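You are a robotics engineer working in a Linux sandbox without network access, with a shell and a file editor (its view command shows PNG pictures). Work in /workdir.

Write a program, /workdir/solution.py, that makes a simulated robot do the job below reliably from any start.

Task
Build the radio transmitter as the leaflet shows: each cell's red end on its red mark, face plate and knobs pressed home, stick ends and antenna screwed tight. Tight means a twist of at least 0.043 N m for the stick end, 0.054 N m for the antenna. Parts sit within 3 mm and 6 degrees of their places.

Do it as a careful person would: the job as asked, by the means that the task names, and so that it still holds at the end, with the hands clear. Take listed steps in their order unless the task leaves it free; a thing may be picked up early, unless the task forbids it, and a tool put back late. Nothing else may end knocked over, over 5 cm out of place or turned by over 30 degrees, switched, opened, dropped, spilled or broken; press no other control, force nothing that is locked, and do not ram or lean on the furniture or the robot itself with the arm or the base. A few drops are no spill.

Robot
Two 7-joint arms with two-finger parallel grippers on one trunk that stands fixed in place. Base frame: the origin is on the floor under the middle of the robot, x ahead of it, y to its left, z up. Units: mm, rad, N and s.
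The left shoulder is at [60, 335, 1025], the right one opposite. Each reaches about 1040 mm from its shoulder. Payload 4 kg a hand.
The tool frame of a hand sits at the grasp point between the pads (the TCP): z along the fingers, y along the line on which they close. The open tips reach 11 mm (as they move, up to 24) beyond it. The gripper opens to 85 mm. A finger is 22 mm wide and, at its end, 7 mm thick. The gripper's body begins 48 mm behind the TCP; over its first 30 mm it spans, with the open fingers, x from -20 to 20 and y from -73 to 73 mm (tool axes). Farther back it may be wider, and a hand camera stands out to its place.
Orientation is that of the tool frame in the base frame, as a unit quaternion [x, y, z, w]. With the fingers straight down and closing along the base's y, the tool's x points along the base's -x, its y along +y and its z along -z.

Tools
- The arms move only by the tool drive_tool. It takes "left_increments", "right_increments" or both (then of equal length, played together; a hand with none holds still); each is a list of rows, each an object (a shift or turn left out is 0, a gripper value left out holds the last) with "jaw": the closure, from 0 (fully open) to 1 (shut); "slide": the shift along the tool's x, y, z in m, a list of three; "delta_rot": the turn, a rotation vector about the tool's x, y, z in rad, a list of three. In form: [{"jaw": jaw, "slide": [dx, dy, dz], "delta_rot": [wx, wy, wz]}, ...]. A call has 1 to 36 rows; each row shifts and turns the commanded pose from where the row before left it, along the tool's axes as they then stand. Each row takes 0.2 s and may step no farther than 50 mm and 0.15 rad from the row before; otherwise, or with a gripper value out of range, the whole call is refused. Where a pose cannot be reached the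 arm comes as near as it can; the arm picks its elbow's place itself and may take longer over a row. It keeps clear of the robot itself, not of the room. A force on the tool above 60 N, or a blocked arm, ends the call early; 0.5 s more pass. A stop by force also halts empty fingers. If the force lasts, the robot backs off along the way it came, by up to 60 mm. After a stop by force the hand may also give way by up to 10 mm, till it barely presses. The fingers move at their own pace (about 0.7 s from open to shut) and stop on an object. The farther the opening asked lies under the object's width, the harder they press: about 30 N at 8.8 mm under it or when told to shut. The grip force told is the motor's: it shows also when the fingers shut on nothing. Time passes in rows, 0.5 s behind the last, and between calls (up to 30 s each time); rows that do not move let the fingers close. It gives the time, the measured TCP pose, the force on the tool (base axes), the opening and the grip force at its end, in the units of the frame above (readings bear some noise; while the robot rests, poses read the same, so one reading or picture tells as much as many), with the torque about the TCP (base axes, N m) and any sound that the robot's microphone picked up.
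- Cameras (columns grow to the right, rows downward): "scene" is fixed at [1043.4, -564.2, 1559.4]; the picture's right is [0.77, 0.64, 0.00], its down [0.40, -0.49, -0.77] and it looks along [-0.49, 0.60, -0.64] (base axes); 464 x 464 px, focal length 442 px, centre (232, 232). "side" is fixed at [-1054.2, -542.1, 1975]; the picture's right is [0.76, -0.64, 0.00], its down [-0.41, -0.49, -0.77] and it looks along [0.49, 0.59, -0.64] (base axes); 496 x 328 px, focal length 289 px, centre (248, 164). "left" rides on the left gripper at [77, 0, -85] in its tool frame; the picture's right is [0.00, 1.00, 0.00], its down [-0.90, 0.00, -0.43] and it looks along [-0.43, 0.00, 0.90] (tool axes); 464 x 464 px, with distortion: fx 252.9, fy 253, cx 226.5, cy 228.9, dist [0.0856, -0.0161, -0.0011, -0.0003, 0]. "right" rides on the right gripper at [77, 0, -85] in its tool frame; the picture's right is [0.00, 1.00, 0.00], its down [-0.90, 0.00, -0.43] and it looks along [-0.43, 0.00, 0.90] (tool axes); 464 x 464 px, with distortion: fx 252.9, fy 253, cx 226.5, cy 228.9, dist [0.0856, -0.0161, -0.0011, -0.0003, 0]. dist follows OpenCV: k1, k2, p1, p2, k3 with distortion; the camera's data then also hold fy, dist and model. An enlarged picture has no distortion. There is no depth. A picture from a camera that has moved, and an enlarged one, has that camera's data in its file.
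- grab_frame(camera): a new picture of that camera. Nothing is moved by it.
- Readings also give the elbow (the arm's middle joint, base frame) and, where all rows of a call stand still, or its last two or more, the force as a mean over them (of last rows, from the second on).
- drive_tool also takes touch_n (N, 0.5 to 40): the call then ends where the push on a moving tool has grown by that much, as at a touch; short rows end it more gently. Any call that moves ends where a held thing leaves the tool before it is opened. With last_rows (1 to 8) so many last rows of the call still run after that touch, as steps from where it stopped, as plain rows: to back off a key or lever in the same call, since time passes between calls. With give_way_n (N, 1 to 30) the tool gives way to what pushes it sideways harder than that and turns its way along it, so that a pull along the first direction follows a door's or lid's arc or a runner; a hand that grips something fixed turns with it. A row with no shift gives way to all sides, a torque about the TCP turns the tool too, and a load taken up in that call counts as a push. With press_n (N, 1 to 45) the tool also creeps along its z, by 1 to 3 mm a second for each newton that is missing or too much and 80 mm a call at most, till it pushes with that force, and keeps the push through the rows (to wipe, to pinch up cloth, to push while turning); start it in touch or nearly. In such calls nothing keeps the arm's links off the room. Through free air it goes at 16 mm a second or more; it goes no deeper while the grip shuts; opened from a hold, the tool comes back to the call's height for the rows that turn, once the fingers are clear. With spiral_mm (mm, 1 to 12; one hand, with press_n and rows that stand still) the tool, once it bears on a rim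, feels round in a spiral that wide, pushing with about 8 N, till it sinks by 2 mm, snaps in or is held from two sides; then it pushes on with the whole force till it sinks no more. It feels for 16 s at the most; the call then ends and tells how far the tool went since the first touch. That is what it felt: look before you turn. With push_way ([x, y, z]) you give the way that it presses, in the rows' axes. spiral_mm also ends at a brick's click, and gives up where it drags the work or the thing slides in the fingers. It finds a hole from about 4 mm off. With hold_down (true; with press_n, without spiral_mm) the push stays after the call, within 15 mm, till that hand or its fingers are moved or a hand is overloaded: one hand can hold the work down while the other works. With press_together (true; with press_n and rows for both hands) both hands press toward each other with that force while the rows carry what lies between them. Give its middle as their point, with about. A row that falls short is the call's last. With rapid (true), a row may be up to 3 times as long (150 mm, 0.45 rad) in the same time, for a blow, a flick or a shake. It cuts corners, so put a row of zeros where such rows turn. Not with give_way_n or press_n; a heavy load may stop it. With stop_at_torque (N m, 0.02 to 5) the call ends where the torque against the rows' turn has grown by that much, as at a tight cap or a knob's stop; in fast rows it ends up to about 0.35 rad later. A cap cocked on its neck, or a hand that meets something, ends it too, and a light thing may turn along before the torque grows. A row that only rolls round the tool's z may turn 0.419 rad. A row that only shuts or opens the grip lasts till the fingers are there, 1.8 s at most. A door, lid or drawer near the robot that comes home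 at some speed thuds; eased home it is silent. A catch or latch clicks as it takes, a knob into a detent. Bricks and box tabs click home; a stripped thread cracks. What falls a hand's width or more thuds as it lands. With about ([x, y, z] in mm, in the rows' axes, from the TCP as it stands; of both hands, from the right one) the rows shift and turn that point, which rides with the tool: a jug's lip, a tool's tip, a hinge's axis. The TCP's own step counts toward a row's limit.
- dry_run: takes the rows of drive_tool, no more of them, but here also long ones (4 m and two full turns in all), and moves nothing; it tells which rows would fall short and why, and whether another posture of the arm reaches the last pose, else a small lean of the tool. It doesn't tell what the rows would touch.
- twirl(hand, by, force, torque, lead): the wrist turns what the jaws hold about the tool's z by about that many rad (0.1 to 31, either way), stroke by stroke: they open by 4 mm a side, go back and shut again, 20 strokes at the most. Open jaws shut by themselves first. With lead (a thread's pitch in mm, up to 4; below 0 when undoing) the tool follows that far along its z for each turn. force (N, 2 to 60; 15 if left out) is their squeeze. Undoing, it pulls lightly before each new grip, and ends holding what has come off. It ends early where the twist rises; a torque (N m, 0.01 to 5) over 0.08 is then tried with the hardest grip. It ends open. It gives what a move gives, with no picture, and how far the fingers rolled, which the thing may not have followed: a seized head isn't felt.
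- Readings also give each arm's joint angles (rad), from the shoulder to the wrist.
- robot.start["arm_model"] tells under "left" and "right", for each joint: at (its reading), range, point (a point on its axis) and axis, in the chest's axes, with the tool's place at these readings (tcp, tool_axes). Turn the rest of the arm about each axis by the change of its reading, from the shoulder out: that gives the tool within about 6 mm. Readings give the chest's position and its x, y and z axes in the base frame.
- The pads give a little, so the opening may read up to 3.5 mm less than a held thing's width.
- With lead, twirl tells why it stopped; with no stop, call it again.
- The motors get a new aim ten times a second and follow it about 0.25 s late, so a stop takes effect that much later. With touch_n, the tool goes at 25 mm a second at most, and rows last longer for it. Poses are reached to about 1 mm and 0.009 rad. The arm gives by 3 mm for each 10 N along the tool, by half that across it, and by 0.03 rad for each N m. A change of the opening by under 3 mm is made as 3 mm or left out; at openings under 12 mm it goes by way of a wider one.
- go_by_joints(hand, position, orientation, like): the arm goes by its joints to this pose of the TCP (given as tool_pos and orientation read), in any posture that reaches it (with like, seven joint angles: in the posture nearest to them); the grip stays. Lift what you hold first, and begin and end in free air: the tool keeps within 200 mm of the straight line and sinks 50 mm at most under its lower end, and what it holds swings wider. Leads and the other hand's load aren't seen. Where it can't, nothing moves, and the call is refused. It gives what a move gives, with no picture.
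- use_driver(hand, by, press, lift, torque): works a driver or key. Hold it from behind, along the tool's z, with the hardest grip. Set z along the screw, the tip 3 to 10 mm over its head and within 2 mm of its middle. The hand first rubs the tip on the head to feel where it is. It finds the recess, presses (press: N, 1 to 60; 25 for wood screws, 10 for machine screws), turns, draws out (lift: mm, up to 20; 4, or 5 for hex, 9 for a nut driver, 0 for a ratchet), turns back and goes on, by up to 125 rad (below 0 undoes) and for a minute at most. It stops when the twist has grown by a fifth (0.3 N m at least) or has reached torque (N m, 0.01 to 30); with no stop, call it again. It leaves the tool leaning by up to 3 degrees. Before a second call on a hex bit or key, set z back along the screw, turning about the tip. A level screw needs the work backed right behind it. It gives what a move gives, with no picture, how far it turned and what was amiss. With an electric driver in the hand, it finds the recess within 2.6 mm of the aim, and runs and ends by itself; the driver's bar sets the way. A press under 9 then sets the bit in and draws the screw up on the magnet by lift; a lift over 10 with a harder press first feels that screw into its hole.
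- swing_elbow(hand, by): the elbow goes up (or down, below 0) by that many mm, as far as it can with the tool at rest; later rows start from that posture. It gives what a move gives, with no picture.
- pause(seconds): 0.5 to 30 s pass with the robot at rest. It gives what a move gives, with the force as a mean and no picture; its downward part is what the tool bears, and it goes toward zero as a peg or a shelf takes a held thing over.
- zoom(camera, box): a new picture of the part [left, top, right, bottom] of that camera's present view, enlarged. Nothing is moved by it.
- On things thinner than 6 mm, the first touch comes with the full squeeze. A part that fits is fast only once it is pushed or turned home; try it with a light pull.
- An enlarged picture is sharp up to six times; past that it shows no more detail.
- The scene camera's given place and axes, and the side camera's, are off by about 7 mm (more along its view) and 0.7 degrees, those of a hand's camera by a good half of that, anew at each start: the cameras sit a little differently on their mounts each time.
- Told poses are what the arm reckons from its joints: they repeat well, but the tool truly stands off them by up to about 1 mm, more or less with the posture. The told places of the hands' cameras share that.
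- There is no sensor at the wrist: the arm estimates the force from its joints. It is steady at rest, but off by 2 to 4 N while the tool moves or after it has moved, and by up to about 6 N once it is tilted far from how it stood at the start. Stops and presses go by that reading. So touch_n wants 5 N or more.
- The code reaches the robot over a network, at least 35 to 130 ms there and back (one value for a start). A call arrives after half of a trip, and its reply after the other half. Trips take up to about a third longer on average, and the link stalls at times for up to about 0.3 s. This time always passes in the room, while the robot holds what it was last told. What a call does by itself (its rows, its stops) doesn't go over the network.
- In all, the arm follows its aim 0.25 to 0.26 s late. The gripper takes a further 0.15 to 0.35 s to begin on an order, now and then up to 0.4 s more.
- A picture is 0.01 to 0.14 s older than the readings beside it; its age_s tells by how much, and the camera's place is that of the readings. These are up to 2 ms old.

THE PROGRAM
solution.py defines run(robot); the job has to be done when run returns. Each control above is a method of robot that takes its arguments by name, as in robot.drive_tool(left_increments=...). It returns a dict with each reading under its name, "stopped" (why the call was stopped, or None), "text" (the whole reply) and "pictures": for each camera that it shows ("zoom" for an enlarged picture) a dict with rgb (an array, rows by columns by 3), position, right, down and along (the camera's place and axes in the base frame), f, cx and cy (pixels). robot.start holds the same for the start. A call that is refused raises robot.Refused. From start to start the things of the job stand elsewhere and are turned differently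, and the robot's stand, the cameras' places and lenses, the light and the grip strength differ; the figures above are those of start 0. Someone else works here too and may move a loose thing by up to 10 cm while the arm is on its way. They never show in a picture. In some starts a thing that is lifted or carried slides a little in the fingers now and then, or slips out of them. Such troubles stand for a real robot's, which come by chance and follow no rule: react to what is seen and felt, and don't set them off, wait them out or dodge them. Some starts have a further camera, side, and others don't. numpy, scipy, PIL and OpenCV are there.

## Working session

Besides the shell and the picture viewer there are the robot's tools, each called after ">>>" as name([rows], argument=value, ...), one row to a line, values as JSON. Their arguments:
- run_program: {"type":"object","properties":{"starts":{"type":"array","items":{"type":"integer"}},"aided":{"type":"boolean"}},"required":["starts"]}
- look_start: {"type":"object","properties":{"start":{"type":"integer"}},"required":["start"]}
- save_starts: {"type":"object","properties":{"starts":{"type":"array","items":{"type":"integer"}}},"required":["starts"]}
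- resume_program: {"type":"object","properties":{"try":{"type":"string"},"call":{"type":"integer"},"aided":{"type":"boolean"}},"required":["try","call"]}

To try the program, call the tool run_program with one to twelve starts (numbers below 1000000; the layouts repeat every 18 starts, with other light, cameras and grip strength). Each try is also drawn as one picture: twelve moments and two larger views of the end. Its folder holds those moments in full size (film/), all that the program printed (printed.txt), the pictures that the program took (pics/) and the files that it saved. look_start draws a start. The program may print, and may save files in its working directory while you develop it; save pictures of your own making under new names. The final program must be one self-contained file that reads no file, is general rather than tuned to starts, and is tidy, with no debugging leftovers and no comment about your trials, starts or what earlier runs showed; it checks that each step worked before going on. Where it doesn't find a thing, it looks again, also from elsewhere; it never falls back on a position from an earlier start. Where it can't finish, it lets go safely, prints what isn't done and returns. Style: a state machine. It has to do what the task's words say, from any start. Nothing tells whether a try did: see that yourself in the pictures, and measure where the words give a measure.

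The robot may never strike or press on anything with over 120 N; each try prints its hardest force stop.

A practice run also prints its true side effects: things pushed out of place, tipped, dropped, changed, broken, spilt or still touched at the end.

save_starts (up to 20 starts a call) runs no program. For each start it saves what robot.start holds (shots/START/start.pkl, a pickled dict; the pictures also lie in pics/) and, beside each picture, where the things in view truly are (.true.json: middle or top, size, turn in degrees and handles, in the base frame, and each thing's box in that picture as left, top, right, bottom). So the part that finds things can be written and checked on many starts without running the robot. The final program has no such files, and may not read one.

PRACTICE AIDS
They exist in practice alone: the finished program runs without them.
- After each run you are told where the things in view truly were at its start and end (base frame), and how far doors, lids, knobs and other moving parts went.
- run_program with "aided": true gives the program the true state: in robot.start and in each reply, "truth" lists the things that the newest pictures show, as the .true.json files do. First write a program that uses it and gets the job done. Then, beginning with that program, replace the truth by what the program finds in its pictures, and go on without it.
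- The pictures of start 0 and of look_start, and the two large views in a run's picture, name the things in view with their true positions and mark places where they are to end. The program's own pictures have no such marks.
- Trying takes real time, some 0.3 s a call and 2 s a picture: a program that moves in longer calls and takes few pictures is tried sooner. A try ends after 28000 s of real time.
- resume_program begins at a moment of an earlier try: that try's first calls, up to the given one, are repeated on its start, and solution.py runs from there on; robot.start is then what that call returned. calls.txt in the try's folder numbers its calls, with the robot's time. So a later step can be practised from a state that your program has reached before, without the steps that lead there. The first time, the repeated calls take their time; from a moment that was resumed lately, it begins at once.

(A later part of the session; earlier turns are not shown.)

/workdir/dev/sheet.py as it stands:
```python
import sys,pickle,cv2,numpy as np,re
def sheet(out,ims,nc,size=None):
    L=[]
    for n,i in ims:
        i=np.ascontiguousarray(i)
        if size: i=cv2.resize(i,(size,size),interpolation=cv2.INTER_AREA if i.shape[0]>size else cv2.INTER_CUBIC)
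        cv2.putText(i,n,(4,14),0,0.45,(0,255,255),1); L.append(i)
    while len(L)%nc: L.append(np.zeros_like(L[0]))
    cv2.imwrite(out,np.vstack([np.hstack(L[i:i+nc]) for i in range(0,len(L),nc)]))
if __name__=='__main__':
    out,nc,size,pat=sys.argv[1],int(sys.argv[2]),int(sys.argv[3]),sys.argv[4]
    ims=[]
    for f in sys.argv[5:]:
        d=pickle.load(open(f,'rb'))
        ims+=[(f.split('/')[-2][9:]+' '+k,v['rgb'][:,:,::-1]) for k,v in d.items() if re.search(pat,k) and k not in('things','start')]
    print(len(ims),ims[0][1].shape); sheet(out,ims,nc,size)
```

```bash
cd /workdir && cat src/c_product.py
```

```text
# ---------------------------------------------------------------- the product

UPRIGHT, LYING, FLIPPED = np.eye(4), spin(Y, 90), spin(Y, 180)
ROUND = 24


@dataclass(eq=False)
class Kind:
    name: str
    colour: str                 # that of its first solid
    solids: list                # convex point sets
    outlines: list
    widths: tuple               # along x, y, z; 0 where it is not to be gripped
    holds: tuple                # heights of the points that the pads may close on, the best first
    turns: int                  # how many turns about z give the same thing
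    entry: float                # how far it sinks into its seat before it is fastened
    rests: tuple = (UPRIGHT, LYING)
    twins: tuple = ()           # turns that leave its silhouette about the same
    mark: Outline = None        # what tells the twins apart
    depths: tuple = (7, 4, 1.5)  # how far the finger tips may pass the point, the best first
    fastening: str = 'set'
    drop: float = 0.0           # how far over its seat it may be let go
    thread: tuple = (0, 0)      # turns to go, pitch
    flutes: tuple = None        # count, radius, lowest and highest z

    def __post_init__(self):
        self.points = np.vstack(self.solids)
        self.middle = (self.points.min(0) + self.points.max(0)) / 2
        self.size = np.ptp(self.points, axis=0).max()
        self.skin = np.vstack([block(*zip(solid.min(0), solid.max(0)), 12) for solid in self.solids])


@dataclass(eq=False)
class Thing:
    kind: Kind
    pose: np.ndarray
    fitted: bool = False

    @property
    def middle(self):
        return at(self.pose, self.kind.middle)

    @property
    def solids(self):
        return [moved(self.pose, solid) for solid in self.kind.solids]


def module(name, colour, half, height, face, long_axis):
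    body = corners((-half[0], half[0]), (-half[1], half[1]), (0, height))
    middle = body.mean(0)
    bevelled = np.vstack([body - 1.1 * np.sign(body - middle) * (1 - axis) for axis in (X, Y, Z)])
    mark = Outline(oblong(*face, height), 'pale' if colour == 'yellow' else 'either', Z)
    return Kind(name, colour, [body], [Outline(bevelled, colour), mark], (2 * half[0], 2 * half[1], height),
                (height - 4, height / 2, 4), 2, 10, rests=(UPRIGHT, spin(long_axis, 90), swing(long_axis, Z)),
                twins=tuple(spin(long_axis, turn) for turn in (90, 180, 270)), mark=mark, drop=4)


def knob(name, colour, look, core, radius, height):
    body = lathe((radius, 0), (radius, height))
    outlines = [Outline(body, look, rough=0.35), Outline(ring(radius, height, 36), 'either', Z, rough=0.35),
                Outline(ring(radius, 0, 36), 'either', -Z, rough=0.35)]
    return Kind(name, colour, [body], outlines, (0, 2 * core, height), (11, 5), ROUND, 10,
                twins=(FLIPPED,), mark=Outline(ring(3.2, 0), 'either', -Z), fastening='press', drop=3)


def make_gimbal():
    dome = lathe(*[(np.sqrt(16.3 ** 2 - (z - 26) ** 2), z) for z in np.linspace(25, 41.8, 9)])
    body, stud = corners((-21, 21), (-21, 21), (0, 25)), lathe((2.3, 43), (2.3, 52))
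    outlines = [Outline(oblong(20.85, 20.85, 24.5), 'either', Z), Outline(dome, 'dark'),
                Outline(lathe((3.85, 41.3), (3.85, 42.8)), 'pale'), Outline(stud, 'pale', keep=lambda p: p[:, 2] > 46)]
    return Kind('stick gimbal', 'black', [dome, body, stud], outlines, (0, 42, 0), (20, 12), 4, 10, drop=4)


def make_cell():
    green, red = lathe((8.9, 0), (8.9, 53)), lathe((8.9, 53), (8.9, 63.6))
    outlines = [Outline(green, 'green', keep=lambda p: p[:, 2] < 52), Outline(red, 'red', keep=lambda p: p[:, 2] > 54)]
    return Kind('cell', 'green', [green, red], outlines, (0, 18, 0), (32.5,), ROUND, 11,
                rests=(LYING,), twins=(FLIPPED,), depths=(3, 2, 1), drop=6)


def make_plate():
    sheet, handle = corners((-90, 90), (-85, 85), (0, 3)), corners((-8.3, 15.7), (-7, 7), (3, 21))
    outlines = [Outline(oblong(90.2, 85.2, 3), 'either', Z), Outline(oblong(15, 29, 3, (-65.2, 5)), 'dark', Z),
                Outline(oblong(10.6, 24.2, 3, (-65.2, 5)), 'pale', Z)]
    outlines += [Outline(ring(24.1, 3, 48, (30, y)), 'dark', Z) for y in (-47.1, 47.1)]
    return Kind('face plate', None, [sheet, handle], outlines, (0, 14, 0), (16,), 1, 15, rests=(UPRIGHT,),
                fastening='press')


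def make_stick_end():
    body, cap = lathe((6.9, 0), (6.9, 21)), lathe((7.35, 21), (7.35, 24), (6.5, 25))
    return Kind('stick end', 'red', [body, cap], [Outline(body, 'red'), Outline(cap, 'red')], (0, 15, 25), (20, 12, 5),
                ROUND, 6, rests=(UPRIGHT, spin(Y, 87)), twins=(FLIPPED,), mark=Outline(ring(2.9, 0), 'either', -Z),
                fastening='screw', thread=(6, 0.8), flutes=(20, 6.7, 3, 17))


def make_antenna():
    rod, base = lathe((6.65, 12.5), (6.65, 42), (4.9, 85), (3, 88)), lathe((7, 0), (7, 12))
    return Kind('antenna', 'black', [rod, base], [Outline(rod, 'dark')], (0, 14, 0), (30, 44), ROUND, 8,
                twins=(FLIPPED,), fastening='screw', thread=(3, 1.0), flutes=(20, 6.8, 2, 10))


RADIO = module('radio module', 'yellow', (20, 11), 21, (14, 8), X)
DISPLAY = module('display module', 'blue', (12.9, 26.9), 26, (10.55, 24.1), Y)
MENU_KNOB = knob('menu knob', 'orange', 'orange', 13.3, 14.3, 16)
TRIM_KNOB = knob('trim knob', 'teal', 'cool', 8, 8.65, 17)
GIMBAL, CELL, PLATE, STICK_END, ANTENNA = make_gimbal(), make_cell(), make_plate(), make_stick_end(), make_antenna()

# The frame of the case has its origin in the middle of its underside.
POCKETS = [((29.4, 0), 20.6, 11.6), ((30.2, 47), 21.6, 21.6), ((30.2, -47), 21.6, 21.6), ((-65.1, 5), 13.6, 27.6)]
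BAYS = [(-21, 40), (-21, -40)]
POSTS = [(-64, -62.1), (73, 62.1), (73, -62.1)]
AERIAL = (74, 0)
FRAMES = [Outline(oblong(x + rim, y + rim, 14, centre), look, Z)
          for centre, x, y in POCKETS for rim, look in ((3.1, 'pale'), (0, 'dark'))]
CASE = [Outline(corners((-90.1, 90.1), (-85.1, 85.1), (0, 32)), 'dark', keep=lambda p: p[:, 2] > 31.7)] \
    + FRAMES + [Outline(ring(7, 30.6, 24, centre), 'pale', Z) for centre in POSTS]


def fence(half_x, half_y, thickness, top, centre=(0, 0)):
    """The tops of four walls round an oblong."""
    x, y, half = half_x + thickness / 2, half_y + thickness / 2, thickness / 2
    return [oblong(half, y + half, top, np.add(centre, (side * x, 0))) for side in (-1, 1)] \
        + [oblong(x + half, half, top, np.add(centre, (0, side * y))) for side in (-1, 1)]


CASE_TOPS = [oblong(90, 85, 4), *fence(86, 81, 4, 32), ring(5, 36, 12, AERIAL), ring(3, 47, 12, AERIAL)] \
    + [top for centre, x, y in POCKETS for top in fence(x, y, 3, 14, centre)] \
    + [top for centre in BAYS for top in (oblong(10, 34, 10, centre), *fence(9.6, 33.5, 3, 20.5, centre))] \
    + [ring(radius, z, 12, centre) for centre in POSTS for radius, z in ((7, 31), (3, 47))]
BOARD, TABLE = oblong(145, 300, 0, (-20, 0)), -12
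BOARD_TOPS = [BOARD, *fence(92, 87, 8, 12)] \
    + [oblong(20, 2, 4, (-115, y + side)) for y in (-199, -261) for side in (-11.7, 11.7)] \
    + [oblong(80, 6, 12, (25, 205 + side)) for side in (-62, 62)]


def leaflet(red_ends):
    """The seats in the leaflet's order, as kinds and poses in the case."""
    radio, *gimbals, display = (shift(*centre, 4) for centre, _, _ in POCKETS)
    cells = [shift(*bay, 19) @ spin(Z, 90 * end) @ LYING @ shift(0, 0, -32.5) for bay, end in zip(BAYS, red_ends)]
    return [(RADIO, radio), *((GIMBAL, pose) for pose in gimbals), *((CELL, pose) for pose in cells),
            (DISPLAY, display), (PLATE, shift(0, 0, 32)), *((STICK_END, pose @ shift(0, 0, 42)) for pose in gimbals),
            *((kind, shift(*post, 37)) for kind, post in zip((MENU_KNOB, TRIM_KNOB, TRIM_KNOB), POSTS)),
            (ANTENNA, shift(*AERIAL, 36))]


def finger_patches(width):
    """The light side of each finger's pad holder: its long edges, its front and its rear."""
    front, sideways = tip_length(width) - 4.2, LYING[:3, :3].T
    patches = []
    for side in (-1, 1):
        y = side * (width / 2 + 4.07)
        patches += [Outline(oblong(15, 2.54, 11, (16 - front, y)) @ sideways, 'pale', X,
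                            lambda p: abs(p[:, 2] - front + 16) < 14.9),
                    Outline(oblong(0.2, 2.5, 11, (0.2 - front, y - 0.9 * side)) @ sideways, 'either', X,
                            lambda p: p[:, 2] > front - 0.01),
                    Outline(oblong(0.2, 2, 11, (33.7 - front, y)) @ sideways, 'either', X,
                            lambda p: p[:, 2] < front - 33.89)]
    return patches
```

```bash
cd /workdir && cat src/d_arm.py
```

```text
# ---------------------------------------------------------------- the arms

SWIVEL = np.radians(25)


def tip_length(width):
    """How far the finger tips stand beyond the TCP at this opening."""
    return np.sqrt(57.5 ** 2 - (width / 2 - 5.7) ** 2) - 32.7


def finger_points(width):
    tip, half = tip_length(width), width / 2
    one = np.vstack([block((-11, 11), (half, half + 7), (tip - 4, tip), 4.5),
                     block((-11, 11), (half, half + 7), (tip - 24, tip - 11), 7.5),
                     block((-8, 8), (half + 8, half + 12.5), (tip - 31, tip - 9), 5.5)])
    return np.vstack([one, one * [1, -1, 1]])


def hand_points(width):
    tip, half = tip_length(width), width / 2
    knuckle = block((-16, 16), (half + 10, half + 30), (tip - 55, tip - 36), 16)
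    return np.vstack([knuckle, knuckle * [1, -1, 1], block((-18, 18), (-70, 70), (-70, -50), 20),
                      block((-54, -36), (-14, 14), (-120, -76), 20), block((66, 98), (-13, 13), (-105, -77), 17),
                      block((40, 86), (-44, 44), (-150, -122), 25), ring(38, -90, 12), ring(45, -180, 12)])


class Chain:
    """Closed-form inverse kinematics of an arm with a ball shoulder and a ball wrist."""

    def __init__(self, model, chest):
        points, axes = np.array(model['point'], float), np.array(model['axis'], float)
        tool = np.array(model['tool_axes'], float).T
        self.shoulder = np.r_[points[0, :2], points[1, 2]] + chest
        self.upper, self.fore = norm(points[3] - points[1]), norm(points[5] - points[3])
        self.hand = norm(model['tcp'] - points[5])
        for i in range(6, -1, -1):
            back = spin(axes[i], -np.degrees(model['at'][i]))[:3, :3]
            axes[i + 1:], tool = axes[i + 1:] @ back.T, back @ tool
        self.signs = np.round([axes[i, 1 if i % 2 else 2] for i in range(7)])
        self.tool = np.round(tool)

    @staticmethod
    def euler(m):
        return (np.arctan2(m[..., 1, 2], m[..., 0, 2]), np.arccos(np.clip(m[..., 2, 2], -1, 1)),
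                np.arctan2(m[..., 2, 1], -m[..., 2, 0]))

    def posture(self, poses):
        """The joint angles at these poses, and the distance from the shoulder to the wrist."""
        way = poses[..., :3, 3] - self.hand * poses[..., :3, 2] - self.shoulder
        span, way = norm(way, axis=-1, keepdims=True), unit(way)
        up = unit(Z - way * way[..., 2:])
        bend = up * np.cos(SWIVEL) + np.sign(self.shoulder[1]) * np.cross(up, way) * np.sin(SWIVEL)
        reach = np.clip(span, 150, self.upper + self.fore - 0.1)
        along = (self.upper ** 2 - self.fore ** 2 + reach ** 2) / (2 * reach)
        elbow = along * way + np.sqrt(self.upper ** 2 - along ** 2) * bend
        upper, fore, hinge = unit(elbow), unit(reach * way - elbow), np.cross(bend, way)
        q1, q2, q3 = self.euler(np.stack([np.cross(hinge, upper), hinge, upper], -1))
        q5, q6, q7 = self.euler(np.stack([np.cross(hinge, fore), hinge, fore], -2) @ poses[..., :3, :3] @ self.tool.T)
        flip = abs(q5) > 2.1
        q5, q6, q7 = wrapped(q5 + np.pi * flip), np.where(flip, -q6, q6), wrapped(q7 + np.pi * flip)
        q4 = np.radians(angle_between(upper, fore))
        return np.stack([q1, q2, q3, q4, q5, q6, q7], -1) * self.signs, span[..., 0]

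    def strain(self, poses):
        """How awkward these poses are; infinite where they should not be used."""
        joints, span = self.posture(poses)
        q5, q6, q7 = np.moveaxis(abs(joints[..., 4:]), -1, 0)
        spare = self.upper + self.fore - span
        excess = np.stack([(60 - spare) / 45, (400 - span) / 80, (q5 - 1.3) / 0.7, (0.6 - q6) / 0.4,
                           (q6 - 1.6) / 0.3, (q7 - 2.3) / 0.55])
        return np.where(excess.max(0) > 1, np.inf, (np.maximum(excess, 0) ** 2).sum(0))

    def track(self, joints, poses):
        """The wrist's three joints, followed without a break from these angles through the poses."""
        wrists = [joints[4:]]
        for wrist in self.posture(np.array(poses))[0][:, 4:]:
            steps = wrapped(np.array([wrist, wrist * [1, -1, 1] + [np.pi, 0, np.pi]]) - wrists[-1])
            wrists.append(wrists[-1] + steps[abs(steps).sum(1).argmin()])
        return np.array(wrists)


class Arm:
    def __init__(self, robot, side):
        self.robot, self.side = robot, side
        self.chain = Chain(robot.start['arm_model'][side], robot.start['chest position'])
        self.heard = ''
        self.read(robot.start)
        self.aim = self.pose
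        self.told_mount = inv(self.pose) @ camera_pose(robot.start['pictures'][side])
        self.mount, self.balance = self.told_mount, np.full(3, 1 / 130, np.float32)
        self.outward = np.sign(self.chain.shoulder[1])
        self.rest = shift(self.chain.shoulder + [390, 50 * self.outward, -25]) @ spin(Z, 150 * self.outward) @ FLIPPED

    def read(self, reply):
        rotation = Rotation.from_quat(reply[self.side + '_orientation']).as_matrix()
        self.pose = frame(rotation, reply[self.side + '_tool_pos'])
        self.joints = np.array(reply[self.side + '_joint angles'])
        self.width = reply[self.side + '_width']
        self.heard += ' '.join(text for text in reply['text'].split('\n') if text.startswith('heard'))

    def follow(self, steps, **options):
        """Plays poses and openings (numbers) in turn; tells whether a touch or a search ended it."""
        for first in range(0, len(steps), 36):
            rows = []
            for step in steps[first:first + 36]:
                if np.ndim(step):
                    change, self.aim = inv(self.aim) @ step, step
                    rows.append({'slide': (change[:3, 3] / 1000).tolist(), 'delta_rot': turn_of(change).tolist()})
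                else:
                    rows.append({'jaw': float(np.clip(1 - step / 85, 0, 1))})
            try:
                reply = self.robot.drive_tool(**{self.side + '_increments': rows}, **options)
            except self.robot.Refused as refusal:
                self.aim = self.pose
                raise Setback(f'a move was refused: {refusal}')
            self.read(reply)
            short = 'out of reach' in reply['text']
            felt = 'touch_n' in options or 'press_n' in options
            self.aim = blend(self.aim, self.pose, 1 if short or reply['stopped'] or 'press_n' in options else 0.4)
            if short or (reply['stopped'] and not felt):
                raise Setback(f"the {self.side} arm {reply['stopped'] or 'fell short'}")
            if reply['stopped']:
                return True
        return False

    def go(self, goal, stride=40.0, **options):
        return self.follow(line(self.aim, goal, stride), **options)

    def grip(self, width):
        self.follow([width])

    def press(self, force, steps=None, **options):
        """Pushes straight down with this force, at rest or through the given poses."""
        way = (-Z @ self.aim[:3, :3]).tolist()
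        return self.follow(steps or [self.aim] * 5, press_n=force, push_way=way, **options)

    def jump(self, goal):
        """Goes by the joints, into the posture that the plans count on."""
        try:
            reply = self.robot.go_by_joints(
                hand=self.side, position=goal[:3, 3].tolist(), like=self.chain.posture(goal)[0].tolist(),
                orientation=Rotation.from_matrix(goal[:3, :3]).as_quat().tolist())
        except self.robot.Refused as refusal:
            raise Setback(f'a move was refused: {refusal}')
        self.read(reply)
        self.aim = self.pose if reply['stopped'] else goal
        if reply['stopped']:
            raise Setback(f"the {self.side} arm {reply['stopped']}")

    def strain(self, poses):
        """How awkward these poses are, with the other arm at rest; infinite where they should not be used."""
        across = -self.outward * poses[..., 1, 3]
        return self.chain.strain(poses) + np.where(across > 190, np.inf, np.maximum(across, 0) / 200)

    def drawn_in(self, pose):
        """The pose, brought toward the shoulder if the arm would be stretched too far."""
        excess = self.chain.posture(pose)[1] - (self.chain.upper + self.chain.fore - 12)
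        return shift(1.1 * max(excess, 0) * unit((self.chain.shoulder - pose[:3, 3]) * [1, 1, 0])) @ pose

    def glide(self, start, goal):
        """A straight path that leaves the wrist in its planned posture, or None."""
        lean = swing(start[:3, 2], goal[:3, 2])
        roll = np.degrees(turn_of(inv(lean @ start) @ goal)[2])
        for turn in (roll, roll - 360 * np.sign(roll)):
            tilt = turn_of(lean)
            count = int(max(norm(goal[:3, 3] - start[:3, 3]) / 40, (norm(tilt) + abs(np.radians(turn))) / 0.13)) + 1
            path = [frame((spin(tilt, np.degrees(t)) @ start @ spin(Z, turn * t))[:3, :3],
                          (1 - t) * start[:3, 3] + t * goal[:3, 3]) for t in np.arange(1, count + 1) / count]
            wrists = self.chain.track(self.joints, path)
            if (abs(wrists).max(0) < [2.6, 1.98, 2.97]).all() and abs(np.diff(wrists, axis=0)).max() < 0.8 \
                    and abs(wrists[-1] - self.chain.posture(goal)[0][4:]).max() < 0.1:
                return path
        return None

    def picture(self, point=None, size=None):
        """An undistorted picture of the whole view, or of a square of this size round the point."""
        box = [0, 0, PIXELS, PIXELS]
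        if point is not None:
            lens = self.robot.start['pictures'][self.side]
            x, y, depth = at(inv(self.pose @ self.mount), point)
            half = np.clip(lens['f'] * size / depth / 2, PIXELS / 12 + 1, PIXELS / 2)
            middle = np.clip(lens['f'] * np.array([x, y]) / depth + [lens['cx'], lens['cy']], half, PIXELS - half)
            box = np.r_[middle - half, middle + half].astype(int).tolist()
        return View(self, self.robot.zoom(camera=self.side, box=box)['pictures']['zoom'])

    def viewpoints(self, point, direction, distance):
        """The tool poses, one for each roll, at which the camera sees the point along this direction."""
        camera = shift(point - distance * unit(direction)) @ swing(Z, unit(direction))
        return np.array([camera @ spin(Z, roll) @ spin(X, -8) @ inv(self.mount) for roll in range(0, 360, 15)])
```

```bash
cd /workdir && cat src/e_bench.py
```

```text
# ---------------------------------------------------------------- the bench and what lies on it

GRID = np.array([900, 1100])
CELL_X, CELL_Y = np.indices(GRID) - GRID[:, None, None] / 2
# how high other people's things may stand beside and behind the board
UNKNOWN = np.float32(np.maximum(np.interp(abs(CELL_Y) - BOARD[:, 1].max(), [2, 16, 36, 52, 110], [TABLE, 45, 55, 95, 105]),
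                                np.interp(CELL_X - BOARD[:, 0].max(), [55, 160], [TABLE, 95])))
LOOSE, FLAT = (8, 8, 4, 10, 10, 25), (4, 4, 0.15, 0.2, 0.2, 10)
SURE = 0.7


def heights_of(tops):
    """A map in the board's frame, one cell a mm, of how high these convex things stand."""
    heights = np.full(GRID, TABLE, np.float32)
    for top in sorted(tops, key=lambda points: points[:, 2].max()):
        cells = np.rint(top[:, :2] + GRID / 2).astype(np.int32)[:, ::-1]
        cv2.fillConvexPoly(heights, cv2.convexHull(np.ascontiguousarray(cells)), float(top[:, 2].max()))
    return heights


def widened(heights, margin):
    return cv2.dilate(heights, cv2.getStructuringElement(cv2.MORPH_ELLIPSE, (2 * margin + 1,) * 2))


def look_up(heights, points):
    cells = np.clip(points[..., :2] + GRID / 2 + 0.5, 0, GRID - 1).astype(int)
    return heights[cells[..., 0], cells[..., 1]]


def blobs(view, kind, hidden, height):
    """The points at this height where the view has a patch of the kind's colour and size."""
    mask = np.uint8(view.map(kind.colour) * (1 - hidden) > 0.35)
    if kind is DISPLAY:
        mask = cv2.morphologyEx(mask, cv2.MORPH_CLOSE, np.ones((13, 13), np.uint8))
    extent = np.sort(np.ptp(kind.solids[0], axis=0))
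    for contour in cv2.findContours(mask, cv2.RETR_CCOMP, cv2.CHAIN_APPROX_NONE)[0]:
        pixel, size, _ = cv2.minAreaRect(contour)
        point = view.ground(np.array(pixel), height)
        short, long = np.sort(size) * at(inv(view.camera), point)[2] / view.f
        if 0.5 * extent[0] < short < 1.9 * extent[1] and long < 1.9 * extent[2] and cv2.contourArea(contour, True) < 0:
            yield point


def mark_evidence(views, thing):
    """1 if the pictures show the thing's mark where its pose puts it, -1 if they don't, 0 if they can't."""
    mark, votes = thing.kind.mark, 0
    for view in views if mark else ():
        to_camera = inv(view.camera) @ thing.pose
        for _, points, pixels, _ in trace(view, [mark], to_camera, View.shows):
            centre = mark.points.mean(0)
            inside, outside = (view.pixels(moved(to_camera, points + step * unit(points - centre))) for step in (-1.5, 1.6))
            if np.percentile(norm(inside - outside, axis=1), 10) > 2:
                inside, outside = (np.nan_to_num([view.read(view.rgb[..., i], side).mean() for i in range(3)])
                                   for side in (inside, outside))
                votes += 1 if norm(inside - outside) > 0.2 * norm(outside) else -1
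    return np.sign(votes)


class Bench:
    def __init__(self, case):
        self.case = self.board = case
        self.things = []

    def local(self, points):
        return moved(inv(self.board), points)

    def heights(self, things):
        return heights_of(BOARD_TOPS + [self.local(moved(self.case, top)) for top in CASE_TOPS]
                          + [self.local(solid) for thing in things for solid in thing.solids])

    def floor(self, without=None):
        """The heights of all that a small part may lie on."""
        return self.heights([thing for thing in self.things
                             if (thing.fitted or thing.kind is PLATE) and thing is not without])

    def clearance(self, heights, poses, points):
        """For each pose, how far these points that ride with it stay over the heights."""
        points = moved(inv(self.board) @ poses, points)
        return (points[..., 2] - look_up(heights, points)).min(-1)

    def sight(self, heights, load=None):
        """A test of which points a view shows past the hand, its load and things of these heights."""
        def shows(view, local):
            rays = local[:, None] - np.arange(3, 60, 2.5)[:, None] * unit(local)[:, None]
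            free = view.shows(local) & (self.clearance(heights, view.camera, rays) > -1)
            if load is not None:
                cover = view.stencil([moved(inv(view.camera), solid) for solid in load.solids], 4)
                free &= view.read(cover, view.pixels(local)) < 0.5
            return free
        return shows

    def level(self, floor, point):
        return self.board[2, 3] + np.median(look_up(floor, self.local(point + ring(4, 0, 7))))

    def rested(self, kind, turn, eye, point, floor):
        """The pose, turned so, in which the kind rests with its first solid on the ray from the eye to the point."""
        points, centre = moved(turn, kind.points), at(turn, kind.solids[0].mean(0))
        for _ in range(2):
            height = self.level(floor, point) + centre[2] - points[:, 2].min()
            point = eye + (point - eye) * (height - eye[2]) / (point - eye)[2]
        return shift(point - centre) @ turn

    def flattened(self, thing, floor):
        """The pose in which the thing lies flat, if it is near one."""
        kind, up = thing.kind, Z @ thing.pose[:3, :3]
        ups = np.vstack([np.eye(3), -np.eye(3)])
        if kind.turns == ROUND and abs(up[2]) < 0.5:
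            slope = kind.rests[-1][2, 2]
            ups = np.array([np.r_[unit(up[:2]) * np.sqrt(1 - slope ** 2), slope]])
        up = thing.pose[:3, :3] @ ups[(ups @ up).argmax()]
        pose = about(thing.middle, swing(up, Z)) @ thing.pose
        sink = self.level(floor, thing.middle) - moved(pose, kind.points)[:, 2].min()
        return shift(0, 0, sink) @ pose if abs(sink) < 5 and angle_between(up, Z) < 9 else None

    def refine(self, views, kind, guess, floor):
        """A score, and the thing as these views show it near the guess; lying flat counts as likelier."""
        shows = self.sight(floor)
        pose, score = fit(views, kind.outlines, guess, LOOSE, shows=shows)
        for flat in [self.flattened(Thing(kind, near), floor) for near in (pose, guess)]:
            if flat is not None:
                flat, support = fit(views, kind.outlines, flat, FLAT, shows=shows)
                if support + 0.15 > score:
                    pose, score = flat, support + 0.15
        return score, Thing(kind, pose)

    def recognise(self, views, kind, point, floor):
        """The ways in which a thing of this kind may lie near the point, as scores and things, the best first."""
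        def ranked(turns):
            poses = (self.rested(kind, turn, views[0].camera[:3, 3], point, floor) for turn in turns)
            fits = (fit(views[:1], kind.outlines, pose, (8, 8, 1, 4, 4, 25), (5, 3, 1.5)) for pose in poses)
            return [pose for pose, _ in sorted(fits, key=lambda found: -found[1])]

        def best_of(poses):
            return max((self.refine(views, kind, pose, floor) for pose in poses), key=lambda found: found[0])

        poses = []
        for rest in kind.rests:
            period = 360 / kind.turns if rest is UPRIGHT else 180 if kind.mark else 360
            poses += ranked(spin(Z, yaw) @ rest for yaw in np.arange(0, period, 18))[:2]
        best = best_of(poses)
        if best[0] < 1:
            tilted = [spin(axis, 20) @ frame(pose[:3, :3], 0) for axis in ring(1, 0, 6) for pose in poses]
            best = max(best, best_of(ranked(tilted)[:3]), key=lambda found: found[0])
        return self.weigh(views, best[1], floor)

    def weigh(self, views, thing, floor):
        """Of the thing and its twins, those that the views leave possible, with their scores, the best first."""
        kind = thing.kind
        ways = [self.refine(views, kind, thing.pose @ about(kind.middle, twin), floor) for twin in (UPRIGHT, *kind.twins)]
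        odds = np.array([score + 0.3 * mark_evidence(views, way) for score, way in ways])
        return [ways[i] for i in np.argsort(-odds) if odds[i] > odds.max() - 0.15]

    def beyond_board(self, point):
        offset = abs(self.local(point[None])[0] - BOARD.mean(0)) - np.ptp(BOARD, axis=0) / 2
        return norm(np.maximum(offset[:2], 0))

    def leads(self, view, kind, in_case):
        """Points where a thing of this kind may lie that is not known yet."""
        solids = [solid for thing in self.things if not thing.fitted and thing.kind is not PLATE for solid in thing.solids]
        solids += [solid for thing in self.things if thing.fitted and thing.kind.colour == kind.colour for solid in thing.solids]
        solids += [] if in_case else [moved(self.case, CASE[0].points)]
        hidden = np.maximum(view.hand(), view.stencil([moved(inv(view.camera), solid) for solid in solids], 1))
        points = blobs(view, kind, hidden, self.board[2, 3] + (30 if kind.colour == 'black' else 8))
        return sorted((point for point in points if self.beyond_board(point) < 160), key=self.beyond_board)
```

```bash
cd /workdir && cat src/f_plan.py
```

```text
# ---------------------------------------------------------------- planning

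LEANS = np.arange(-13, 15) * 90 / 7
GOOD_ENOUGH, DETOUR = 5.0, 3.0
WIDE_GAP, NARROW_GAP, RELEASE_GAP = 5.0, 2.5, 2.0


@dataclass
class Move:
    """One hand takes a thing at one tool pose and lets it go at another."""
    thing: Thing
    arm: Arm
    take: np.ndarray
    put: np.ndarray
    width: float
    gap: float          # between each open finger and the thing
    cost: float         # infinite if it can't be made
    to_seat: bool


@cache
def grasps(kind):
    """Tool poses in the kind's frame, the widths there, and how poor each grasp is."""
    found = []
    for axis, width in zip((X, Y, Z), kind.widths):
        if not width:
            continue
        endwise = axis is Z
        ahead = X if endwise else -Z
        signs = (1, -1) if endwise or kind.turns == 1 else (1,)
        leans = [0] if endwise and kind.turns == ROUND else LEANS
        holds = [kind.middle[2]] if endwise else kind.holds
        for sign, lean, (i, hold), (j, depth) in product(signs, leans, enumerate(holds), enumerate(kind.depths)):
            tool = shift(*kind.solids[-1].mean(0)[:2], hold) @ spin(axis, lean) \
                @ frame(np.c_[np.cross(sign * axis, ahead), sign * axis, ahead], 0) @ shift(0, 0, depth - tip_length(width))
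            skin = moved(inv(tool), kind.skin)
            if ((skin[:, 2] < -42) & (abs(skin[:, 0]) < 24)).any():
                continue
            found.append((tool, width, 0.3 * i + 0.6 * j ** 2))
            slant = float(tool[2, 0] * tool[2, 2])
            corner_ways = () if kind.turns != ROUND else (1, -1) if endwise else (np.sign(slant),) * (abs(slant) > 0.35)
            found += [(tool @ shift(way * (3.5 + 0.65 * depth), 0, 0), width, 0.3 * (1 + i + j)) for way in corner_ways]
    return tuple(map(np.array, zip(*found)))


def variants(kind, pose):
    """The poses that look the same as this one; of a round thing, the first has its y axis level."""
    if kind.turns == ROUND:
        pose = pose @ spin(Z, np.degrees(np.arctan2(pose[2, 1], pose[2, 0])))
    return np.array([pose @ spin(Z, 360 * i / kind.turns) for i in range(kind.turns)])


class Planner:
    """Finds the ways to move one thing among the others."""

    def __init__(self, arms, bench, thing, ignored=None):
        self.arms, self.bench, self.thing, self.kind = arms, bench, thing, thing.kind
        self.heights = bench.heights([other for other in bench.things if other not in (thing, ignored)])
        self.tight, self.roomy, self.coarse = (widened(self.heights, margin) for margin in (1, 4, 7))

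    def fingers(self, heights, tools, width, gap):
        return self.bench.clearance(heights, tools, np.vstack([finger_points(width), finger_points(width + 2 * gap)]))

    def hover(self, pose, tools, width):
        """The tool poses raised till the finger tips are well clear of the thing at this pose."""
        tips = moved(tools, oblong(11, width / 2 + 7, tip_length(width)))[..., 2].min(-1)
        risk = -self.bench.clearance(UNKNOWN, tools, hand_points(width + 10))
        lifted = tools.copy()
        lifted[..., 2, 3] += np.maximum(moved(pose, self.kind.points)[:, 2].max() + 14 - tips,
                                        np.maximum(risk, self.kind.entry + 18))
        return lifted

    def costs(self, pose, tools, width, gap, drop):
        """For each arm and tool pose: the cost of holding the thing so at this pose; and the rise that it needs."""
        costs = np.array([arm.strain(tools) for arm in self.arms])
        rise, use = np.zeros(len(tools)), np.isfinite(costs).any(0)
        tools = tools[use]
        lifted = self.hover(pose, tools, width)
        costs[:, use] = np.maximum(costs[:, use], [arm.strain(lifted) for arm in self.arms])
        rise[use] = np.maximum(0.7 - self.fingers(self.tight, tools, width, gap), 0)
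        room = self.fingers(self.roomy, tools, width, gap) + rise[use]
        hand, risk = (self.bench.clearance(heights, tools, hand_points(width + 2 * gap)) for heights in (self.coarse, UNKNOWN))
        sight = unit(tip_length(width) * Z - self.arms[0].mount[:3, 3]) @ tools[:, 2, :3].T
        costs[:, use] += np.where((rise[use] > drop) | (hand < 4), np.inf, 0) + 0.15 * rise[use] \
            + np.clip((2.5 - room) / 3, 0, 0.8) + np.clip((20 - hand) / 20, 0, 1) + np.maximum(10 - risk, 0) / 6 \
            + 1.2 * (1 + sight) + (angle_between(tools[:, :3, 2], -Z) / 50) ** 2 + 5 * abs(tools[:, 2, 1])
        return costs, rise

    def options(self, pose, gap, drop=0.0):
        """The costs by arm, grasp and variant of holding the thing at this pose, and the tool poses."""
        poses, widths, _ = grasps(self.kind)
        tools = variants(self.kind, pose) @ poses[:, None]
        costs = np.full((len(self.arms), *tools.shape[:2]), np.inf)
        likely = (tools[..., 2, 2] < -0.56) & (abs(tools[..., 2, 1]) < 0.42)
        for width in np.unique(widths):
            use = likely & (widths == width)[:, None]
            if use.any():
                costs[:, use] = self.costs(pose, tools[use], width, gap, drop)[0]
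        return costs, tools

    def stations(self):
        """Poses at free spots of the board where the thing may be set down."""
        kind, stations = self.kind, []
        room = cv2.distanceTransform(np.uint8(self.heights == 0), cv2.DIST_L2, 3)
        worth = np.where(room > min(kind.size / 2, 25) + 10, np.minimum(room, 40) - 0.03 * abs(CELL_Y) - 0.08 * CELL_X, -np.inf)
        rests = [*kind.rests[:2], *[FLIPPED] * (kind.turns == ROUND and kind.mark is not None)]
        turns = [spin(Z, yaw) @ rest for rest in rests
                 for yaw in (np.arange(0, 360 / kind.turns, 15) if abs(rest[2, 2]) > 0.5 else range(0, 360, 30))]
        for _ in range(0 if kind is PLATE else 6):
            cell = np.unravel_index(worth.argmax(), GRID)
            if np.isfinite(worth[cell]):
                spot = np.array([CELL_X[cell], CELL_Y[cell], 0])
                worth[np.hypot(CELL_X - spot[0], CELL_Y - spot[1]) < 75] = -np.inf
                for turn in turns:
                    foot = np.r_[at(turn, kind.middle)[:2], moved(turn, kind.points)[:, 2].min()]
                    if self.bench.clearance(self.roomy, self.bench.board @ shift(spot - foot) @ turn, kind.points) > -1:
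                        stations.append(self.bench.board @ shift(spot - foot) @ turn)
        return stations

    def takes(self, gap, failures):
        """The options where the thing lies; tool poses like those that have failed cost more."""
        costs, tools = self.options(self.thing.pose, gap)
        for failure in failures:
            likeness = np.einsum('...ij,ij', tools[..., :3, :3], failure[:3, :3]) - 3
            costs += 2.5 * np.exp(6 * likeness - norm(tools[..., :3, 3] - failure[:3, 3], axis=-1) / 25)
        return costs + grasps(self.kind)[2][:, None], tools

    def cheapest(self, start, targets, onward, gap):
        totals = start[0].min(2) + np.array([costs.min(2) for costs, _ in targets]) + np.reshape(onward, (-1, 1, 1))
        target, arm, grasp = np.unravel_index(totals.argmin(), totals.shape)
        take, put = (tools[grasp, costs[arm, grasp].argmin()] for costs, tools in (start, targets[target]))
        return Move(self.thing, self.arms[arm], take, put, grasps(self.kind)[1][grasp], gap, totals.min(), onward[target] == 0)

    def to_seat(self, seat, gap, failures):
        """The first move on the cheapest way to the seat, with up to two stops between."""
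        start, targets = self.takes(gap, failures), [self.options(seat, RELEASE_GAP, self.kind.drop)]
        move = self.cheapest(start, targets, [0], gap)
        if move.cost < GOOD_ENOUGH or not np.isfinite(start[0]).any():
            return move
        targets += [self.options(station, WIDE_GAP) for station in self.stations()]
        costs = np.array([costs.min(2) for costs, _ in targets])
        links = np.array([(cost + costs + grasps(self.kind)[2]).min((1, 2)) for cost in costs]) + DETOUR
        onward = np.r_[0, links[1:, 0]]
        return self.cheapest(start, targets, np.r_[0, (links[1:] + onward).min(1)], gap)

    def away_from(self, point, gap, failures):
        """A move that takes the thing well away from the point, without changing the way that it rests."""
        stations = self.stations() + [self.thing.pose]
        onward = [np.inf if norm(pose[:2, 3] - point[:2]) < 140 else DETOUR + abs(pose[2, 2] - self.thing.pose[2, 2])
                  for pose in stations]
        return self.cheapest(self.takes(gap, failures), [self.options(pose, WIDE_GAP) for pose in stations], onward, gap)

    def upright_grips(self, seat, gap):
        """The options at the seat that grip the thing near its top, with little lean."""
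        costs, tools = self.options(seat, gap)
        poses, widths, poor = grasps(self.kind)
        good = (poses[:, 2, 2] < -0.75) & (widths == self.kind.widths[1])
        return np.where(good[:, None], costs + poor[:, None], np.inf), tools

    def stroke(self, seat):
        """The arm, the tool pose and the angle of the best clockwise stroke about the seat's axis."""
        costs, tools = self.upright_grips(seat, 4)
        best = (np.inf, None, None, None)
        for steps in range(2, 8):
            totals = np.max([np.roll(costs, i, 2) for i in range(steps + 1)], 0) + 16 / steps
            arm, grasp, variant = np.unravel_index(totals.argmin(), totals.shape)
            if totals.min() < best[0]:
                best = (totals.min(), self.arms[arm], tools[grasp, variant], steps * 360 / ROUND)
        if best[1] is None:
            raise Setback(f'no hand can turn the {self.kind.name}')
        return best[1:]

    def push(self, seat):
        """The arm and the tool pose at which the shut finger tips bear on the top of the seated thing."""
        costs, tools = self.upright_grips(seat, RELEASE_GAP)
        costs = costs + 8 * (1 + tools[..., 2, 2])
        if not np.isfinite(costs.min()):
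            raise Setback(f'no hand can press the {self.kind.name}')
        arm, grasp, variant = np.unravel_index(costs.argmin(), costs.shape)
        tool, knob = tools[grasp, variant], self.kind.solids[-1]
        corner = at(tool, [-8.5 * np.clip(tool[2, 0] / 0.15, -1, 1), 0, tip_length(0)])
        return self.arms[arm], shift(at(seat, [*knob.mean(0)[:2], knob[:, 2].max()]) - corner) @ tool


def next_move(arms, bench, thing, seat, failures):
    """The move that brings the thing nearer to its seat, or else one that takes a neighbour out of its way."""
    planner = Planner(arms, bench, thing)
    for gap in (WIDE_GAP, NARROW_GAP):
        move = planner.to_seat(seat, gap, failures)
        if np.isfinite(move.cost):
            return move
    neighbours = [other for other in bench.things if not other.fitted and other is not thing
                  and norm(other.middle - thing.middle) < 135]
    for other in sorted(neighbours, key=lambda other: norm(other.middle - thing.middle)):
        if np.isfinite(Planner(arms, bench, thing, other).to_seat(seat, NARROW_GAP, failures).cost):
            for gap in (WIDE_GAP, NARROW_GAP):
                move = Planner(arms, bench, other).away_from(thing.middle, gap, failures)
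                if np.isfinite(move.cost):
                    return move
    raise Setback(f'there is no way to take hold of the {thing.kind.name}')
```

```bash
cd /workdir && cat dev/ba1.py && cat dev/collect.py && cat dev/h.py
```

```text
exec(open('/workdir/dev/h.py').read())
POSTS=[(73,62),(73,-62),(-64,-62)]
P0=dict(gx=30,gy=47,go=24.5,gi=21.5,rx=30,rox=23.5,roy=14.5,rix=20.5,riy=11.5,dx=-65,dy=5,dox=16.5,doy=30.5,dix=13.5,diy=27.5,
  px=73,py=62,mx=-64,my=-62,pr=7,pz=30,cx=90,cy=85,cz=32,fi=1.4,fo=6.3,fx=11,ft=1.5,fs=0,fw=0,foc=0,fz=15,fl=34.5)
if os.path.exists('/workdir/dev/p1.pkl'): P0.update(pickle.load(open('/workdir/dev/p1.pkl','rb')))
def frames(p):
    L=[((p['gx'],s*p['gy']),p['go'],p['go'],p['gi'],p['gi']) for s in(1,-1)]+[((p['rx'],0),p['rox'],p['roy'],p['rix'],p['riy']),((p['dx'],p['dy']),p['dox'],p['doy'],p['dix'],p['diy'])]
    return [o for c,a,b,e,f in L for o in(Outline(oblong(a,b,p['fz'],c),'pale',Z),Outline(oblong(e,f,p['fz'],c),'dark',Z))]
def casem(p):
    return [Outline(corners((-p['cx'],p['cx']),(-p['cy'],p['cy']),(0,p['cz'])),'dark',keep=lambda q:q[:,2]>p['cz']-0.3)]+frames(p)+[Outline(ring(p['pr'],p['pz'],24,c),'pale',Z) for c in((p['px'],p['py']),(p['px'],-p['py']),(p['mx'],p['my']))]
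def fingers(w,p):
    w=85 if w>80 else w
    t=tip_length(w)-p['ft']+p['fs']*(w>50); w=w+p['fw']*(w>50); R=spin(Y,90)[:3,:3].T; out=[]
    for s in(1,-1):
        out.append(Outline(oblong(15,(p['fo']-p['fi'])/2,p['fx'],(16-t,s*(w/2+(p['fo']+p['fi'])/2)))@R,'pale',X,lambda q:abs(q[:,2]-t+16)<14.9))
        out.append(Outline(oblong(0.2,2.5,p['fx'],(0.2-t,s*(w/2+3.2)))@R,'either',X,lambda q:q[:,2]>t-0.01))
        out.append(Outline(oblong(0.2,2,p['fx'],(p['fl']-0.2-t,s*(w/2+4.1)))@R,'either',X,lambda q:q[:,2]<t-p['fl']+0.01))
    return out
NONE=np.zeros((PIXELS,PIXELS),np.float32)
def calibrate(f,p,ims=None):
    d,arms,V,_=load(f,False); t0=time.time()
    y0=[t for t in d['things'] if t['name']=='face plate'][0]['centre'][1]-205
    out={}; CASE=casem(p)
    for h in 'lr':
        A=arms[h]; fv=[V[h+'_fing85'],V[h+'_fing14']]
        g=scatter(inv(A.told_mount),np.arange(-14,14.1,1),np.arange(-14,14.1,1),np.arange(-18,18.1,1.5),[-1,0,1])
        sc=sum(agreement(v,fingers(v.width,p),g,0.5) for v in fv)
        A.mount=inv(g[sc.argmax()]); m1=A.mount
        x,fs=align([(v,fingers(v.width,p),lambda x:inv(nudge(x)@m1),NONE) for v in fv],[3,3,3,.4,.4,.4],(1.5,1.2,1,0.7,0.5)); A.mount=nudge(x)@m1
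        cv=[V[k] for k in V if k.startswith(h+'_case')]
        g=scatter(shift(685,y0,752),np.arange(-10,10.1,1),np.arange(-10,10.1,1),[-4,0,4],[-1,0,1])
        case=g[agreement(cv[0],frames(p),inv(cv[0].camera)@g,0.8).argmax()]
        m0=A.mount; piv=shift(11,0,5)
        mount=lambda x: piv@nudge(x[:6])@inv(piv)@m0
        cp=lambda x: case@nudge([x[6],x[7],x[8],0,0,x[9]])
        sights=[(v,fingers(v.width,p),lambda x:inv(mount(x)),NONE) for v in fv]+[(v,CASE,lambda x,v=v:inv(v.tool@mount(x))@cp(x),v.hand()) for v in cv]
        x,sup=align(sights,[.03,.03,.03,1,1,1,5,5,5,2],(4,3,3,2,1.5,1,0.7))
        A.mount=mount(x); e=inv(A.told_mount)@A.mount
        if ims is not None:
            print(f[-18:-9],h,'%.1f'%sc.max(),'sup %.2f %.2f'%(fs,sup),e[:3,3],np.degrees(turn_of(e)),desc(shift(0,-y0,0)@cp(x)))
            if len(ims)<6: ims+=[(f[-12:-9],show(v,fingers(v.width,p),v.tool,hidden=NONE)) for v in fv]+[('c',show(cv[-1],CASE,cp(x)))]
        out[h]=(A.mount,A.balance); out['case']=out['case'+h]=cp(x)
    out['case']=blend(out['casel'],out['caser'],0.5)
    pickle.dump(out,open(f.replace('data.pkl','cal.pkl'),'wb'))
    return V,out
def bundle(items,p,free,nx,prior,reach=0.8):
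    """items: (view, model(p), place(x_local), hidden, global index list, jitter)"""
    N=len(free)+nx; H=np.diag(np.r_[np.full(len(free),1/9.),1/np.asarray(prior)**2]); g=np.zeros(N); al=[]
    for v,model,place,hid,idx,jit in items:
        n=len(idx); T=place(np.zeros(n)); tr=trace(v,model(p),T,hid)
        if not tr: continue
        pts,nr=(np.vstack([t[i] for t in tr]) for i in(1,3)); sc=v.f/moved(T,pts)[:,2].mean()
        E,ok=map(np.concatenate,zip(*[v.edges(l,px,w,max(reach*sc,2)) for l,_,px,w in tr]))
        m=lambda T,pts,v=v:((v.pixels(moved(T,pts))-E)*nr).sum(1)/sc
        r=m(T,pts); J=[]
        for k in free:
            q=dict(p); q[k]+=1e-4
            if k=='foc':
                f0=v.f; v.f=f0*(1+1e-7); J.append((m(T,pts)-r)/1e-4); v.f=f0; continue
            t2=trace(v,model(q),T,hid); p2=np.vstack([t[1] for t in t2])
            J.append((m(T,p2)-r)/1e-4 if p2.shape==pts.shape and abs(p2-pts).max()<0.01 else np.zeros(len(r)))
        J+=[(m(place(1e-3*e),pts)-r)/1e-3 for e in np.eye(n)]
        c=moved(T,pts).mean(0)
        J+=[(m(about(c,nudge(1e-3*e))@T,pts)-r)/1e-3 for e in np.eye(6)]
        J=np.array(J).T; w=ok*0.25/0.2**2/(1+(r/(reach/2))**2); Hh=J.T*w@J; gg=J.T*w@r
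        K=Hh[:-6,-6:]@inv(Hh[-6:,-6:]+np.diag(1/(jit*np.array([1,1,1,.15,.15,.15]))**2))
        ii=np.r_[np.arange(len(free)),len(free)+np.array(idx)]
        H[np.ix_(ii,ii)]+=Hh[:-6,:-6]-K@Hh[-6:,:-6]; g[ii]+=gg[:-6]-K@gg[-6:]; al.append(abs(r[ok]))
    s=-np.linalg.solve(H,g); sd=np.sqrt(np.diag(inv(H))); al=np.concatenate(al)
    print('median miss %.3f p80 %.3f'%(np.median(al),np.percentile(al,80)))
    for k,d in zip(free,s): p[k]+=d
    print(' '.join(f'{k}={p[k]:.2f}±{e:.2f}' for k,e in zip(free,sd)))
    return s[len(free):]
if __name__=='__main__':
  p=dict(P0); free=[k for k in p if k not in sys.argv[2].split(',')]
  for it in range(int(sys.argv[1])):
    items=[]; n=0
    for f in SETS:
        V,out=calibrate(f,p)
        for h in 'lr':
            m0=out[h][0]; case=out['case'+h]; piv=shift(11,0,5); idx=list(range(n,n+10)); n+=10
            mount=lambda x,m0=m0: piv@nudge(x[:6])@inv(piv)@m0
            for k,v in V.items():
                if k.startswith(h+'_fing'): items.append((v,lambda p,v=v:fingers(v.width,p),lambda x,mount=mount:inv(mount(x)),NONE,idx,0.05))
                if k.startswith(h+'_case'): items.append((v,casem,lambda x,v=v,mount=mount,case=case:inv(v.tool@mount(x))@case@nudge([x[6],x[7],x[8],0,0,x[9]]),v.hand(),idx,0.25))
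    p['foc']=0; bundle(items,p,free,n,np.full(n,10.),1.5 if it<1 and not os.path.exists('/workdir/dev/p1.pkl') else 0.8)
  pickle.dump(p,open('/workdir/dev/p1.pkl','wb'))
  ims=[]
  for f in SETS: calibrate(f,p,ims)
  sheet('v/a.png',ims,3,600)
import pickle, time
exec(open('/workdir/src/a_base.py').read()); 
PIXELS=464
def camera_pose(picture):
    u, _, vt = np.linalg.svd(np.c_[picture['right'], picture['down'], picture['along']])
    return frame(u @ vt, picture['position'])
class View:
    def __init__(s,arm,pic): s.pic=dict(pic,side=arm.side,width=arm.width,told_mount=arm.told_mount,pose=arm.pose)
exec(open('/workdir/src/d_arm.py').read())
np.set_printoptions(precision=2,suppress=True,linewidth=200)
def run(robot):
    log=open('log.txt','w'); data={}
    arms={s:Arm(robot,s) for s in('left','right')}
    T={}
    def clock(): return robot.pause(seconds=0.5)['time']
    def travel(A,goal):
        path=A.glide(A.aim,goal)
        t=A.t
        if path: A.follow(path)
        else: A.jump(goal)
        print(A.side,'glide' if path else 'JUMP','%.1f'%(A.t-t),'dq',A.joints-A.chain.posture(goal)[0],'q',A.joints[4:],'e',A.pose[:3,3]-goal[:3,3],file=log,flush=True)
    rd=Arm.read
    def read(s,r): rd(s,r); s.t=r['time']
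    Arm.read=read
    def look(A,P,d,dist):
        c=A.viewpoints(np.array(P,float),np.array(d,float),dist)
        cost=A.chain.strain(c)+0.5*abs(A.chain.posture(c)[0][:,4:]-A.joints[4:]).sum(1)+np.where(c[:,2,3]<870,np.inf,0)
        if not np.isfinite(cost.min()): print('no view',P,d,file=log); return False
        travel(A,c[cost.argmin()]); return True
    def keep(name,v): data[name]=v.pic
    for A in arms.values(): A.t=0; A.jump(A.rest); print(A.joints,file=log)
    truth={}
    def note():
        r=robot.grab_frame(camera='scene')
    things=[]
    def add(ts):
        for t in ts or []:
            if not any(t['name']==u['name'] and norm(np.array(t['centre'])-u['centre'])<12 for u in things): things.append(t)
    add(robot.start['truth'])
    zoom=robot.zoom
    for s,A in arms.items():
        sg=1 if s=='left' else -1; h=s[0]
        tool=spin(Y,-25)@spin(Z,180)@spin(Y,180)
        travel(A,shift(560,sg*260,950)@tool)
        for w in (85,14):
            A.grip(w); keep(f'{h}_fing{w}',A.picture(at(A.pose,[0,0,0]),135 if w>50 else 70))
        A.grip(85)
        for i,y in enumerate((260,130,0)):
            travel(A,shift(620,sg*y,960)@tool); keep(f'{h}_ov{i}',A.picture()); add(robot.grab_frame(camera=s).get('truth'))
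        y0=[t for t in things if t['name']=='face plate'][0]['centre'][1]-205
        C=np.array([685,y0,770.])
        for i,(yaw,tow,off,dist) in enumerate(((180,0,0,270),(90,-20,0,300),(10,0,0,300),(260,-20,0,300))):
            R=spin(Z,sg*tow)@spin(Y,-25 if i!=2 else -12)@spin(Z,sg*(yaw-tow))@spin(Y,180)
            cam=R@A.mount; ray=cam[:3,:3]@[0,-np.sin(0.14),np.cos(0.14)]
            g=shift(C-dist*ray-cam[:3,3])@R
            if np.isfinite(A.chain.strain(g)): travel(A,g); keep(f'{h}_case{i}',A.picture(C,250))
        names={}
        for t in list(things):
            n=t['name'].split()[-1] if t['name'].split()[0] not in('radio','display','menu','trim') else t['name'].split()[0]
            if n not in('radio','display','menu','trim','gimbal','cell','end','antenna','plate'): continue
            P=np.array(t['centre']); names[n]=names.get(n,-1)+1
            if (P[1]>y0+20)!=(sg>0): continue
            way=unit((P-A.chain.shoulder)*[1,1,0]); side=np.cross(Z,way); size={'plate':260,'antenna':150,'cell':130,'gimbal':120,'display':110}.get(n,90)
            for j,d in enumerate([-Z+0.25*side+0.1*way,-Z-0.25*side+0.1*way]+([-Z+0.9*way] if t['tilt']>30 else [])):
                if look(A,P,d,300 if j<2 else 260): keep(f'{n}{names[n]}_{j}',A.picture(P,size)); data[f'{n}{names[n]}_{j}']['thing']=t
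        travel(A,A.rest)
    data['things']=things; data['start']={k:v for k,v in robot.start.items()}
    pickle.dump(data,open('data.pkl','wb'))
import pickle,glob,sys,time,os
sys.path.insert(0,'/workdir/dev')
from sheet import sheet
for _f in sorted(glob.glob('/workdir/src/[a-z]_*.py')): exec(compile(open(_f).read(),_f,'exec'))
np.set_printoptions(precision=2,suppress=True,linewidth=200)
class FA:
    def __init__(s,p): s.told_mount=p['told_mount']; s.mount=s.told_mount.copy(); s.balance=np.ones(3,np.float32)/130; s.side=p['side']
SETS=sorted(glob.glob('/workdir/runs/01[78]_start*/data.pkl'))
def load(f,cal=True):
    d=pickle.load(open(f,'rb')); arms={s[0]:FA(d[s[0]+'_ov0']) for s in('left','right')}; V={}
    for k,p in d.items():
        if k in('things','start'): continue
        A=arms[p['side'][0]]; A.width=p['width']; V[k]=View(A,p); V[k].thing=p.get('thing')
    case=None
    cf=f.replace('data.pkl','cal.pkl')
    if cal and os.path.exists(cf):
        c=pickle.load(open(cf,'rb')); case=c['case']
        for h in 'lr': arms[h].mount,arms[h].balance=c[h]
    return d,arms,V,case
def show(v,outlines=(),pose=None,im=None,col=(0,255,255),k=2,to_camera=None,shows=View.shows):
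    if im is None: im=cv2.resize(np.ascontiguousarray((255*(v.rgb/255)**0.8).astype(np.uint8)[:,:,::-1]),None,fx=k,fy=k,interpolation=cv2.INTER_CUBIC)
    if outlines:
        for _,P,px,n in trace(v,outlines,inv(v.camera)@pose if to_camera is None else to_camera,shows):
            for p in px: cv2.circle(im,tuple(((p+0.5)*k*16-8).astype(int).tolist()),16,col,-1,cv2.LINE_AA,4)
    return im
def desc(p): return '%s yaw %.1f tilt %.1f'%(p[:3,3],np.degrees(np.arctan2(p[1,0],p[0,0])),angle_between(p[:3,2],Z))
KN=dict(radio=RADIO,display=DISPLAY,menu=MENU_KNOB,trim=TRIM_KNOB,gimbal=GIMBAL,cell=CELL,end=STICK_END,antenna=ANTENNA,plate=PLATE)
BYNAME={k.name:k for k in KN.values()}; BYNAME['round cell']=CELL
```

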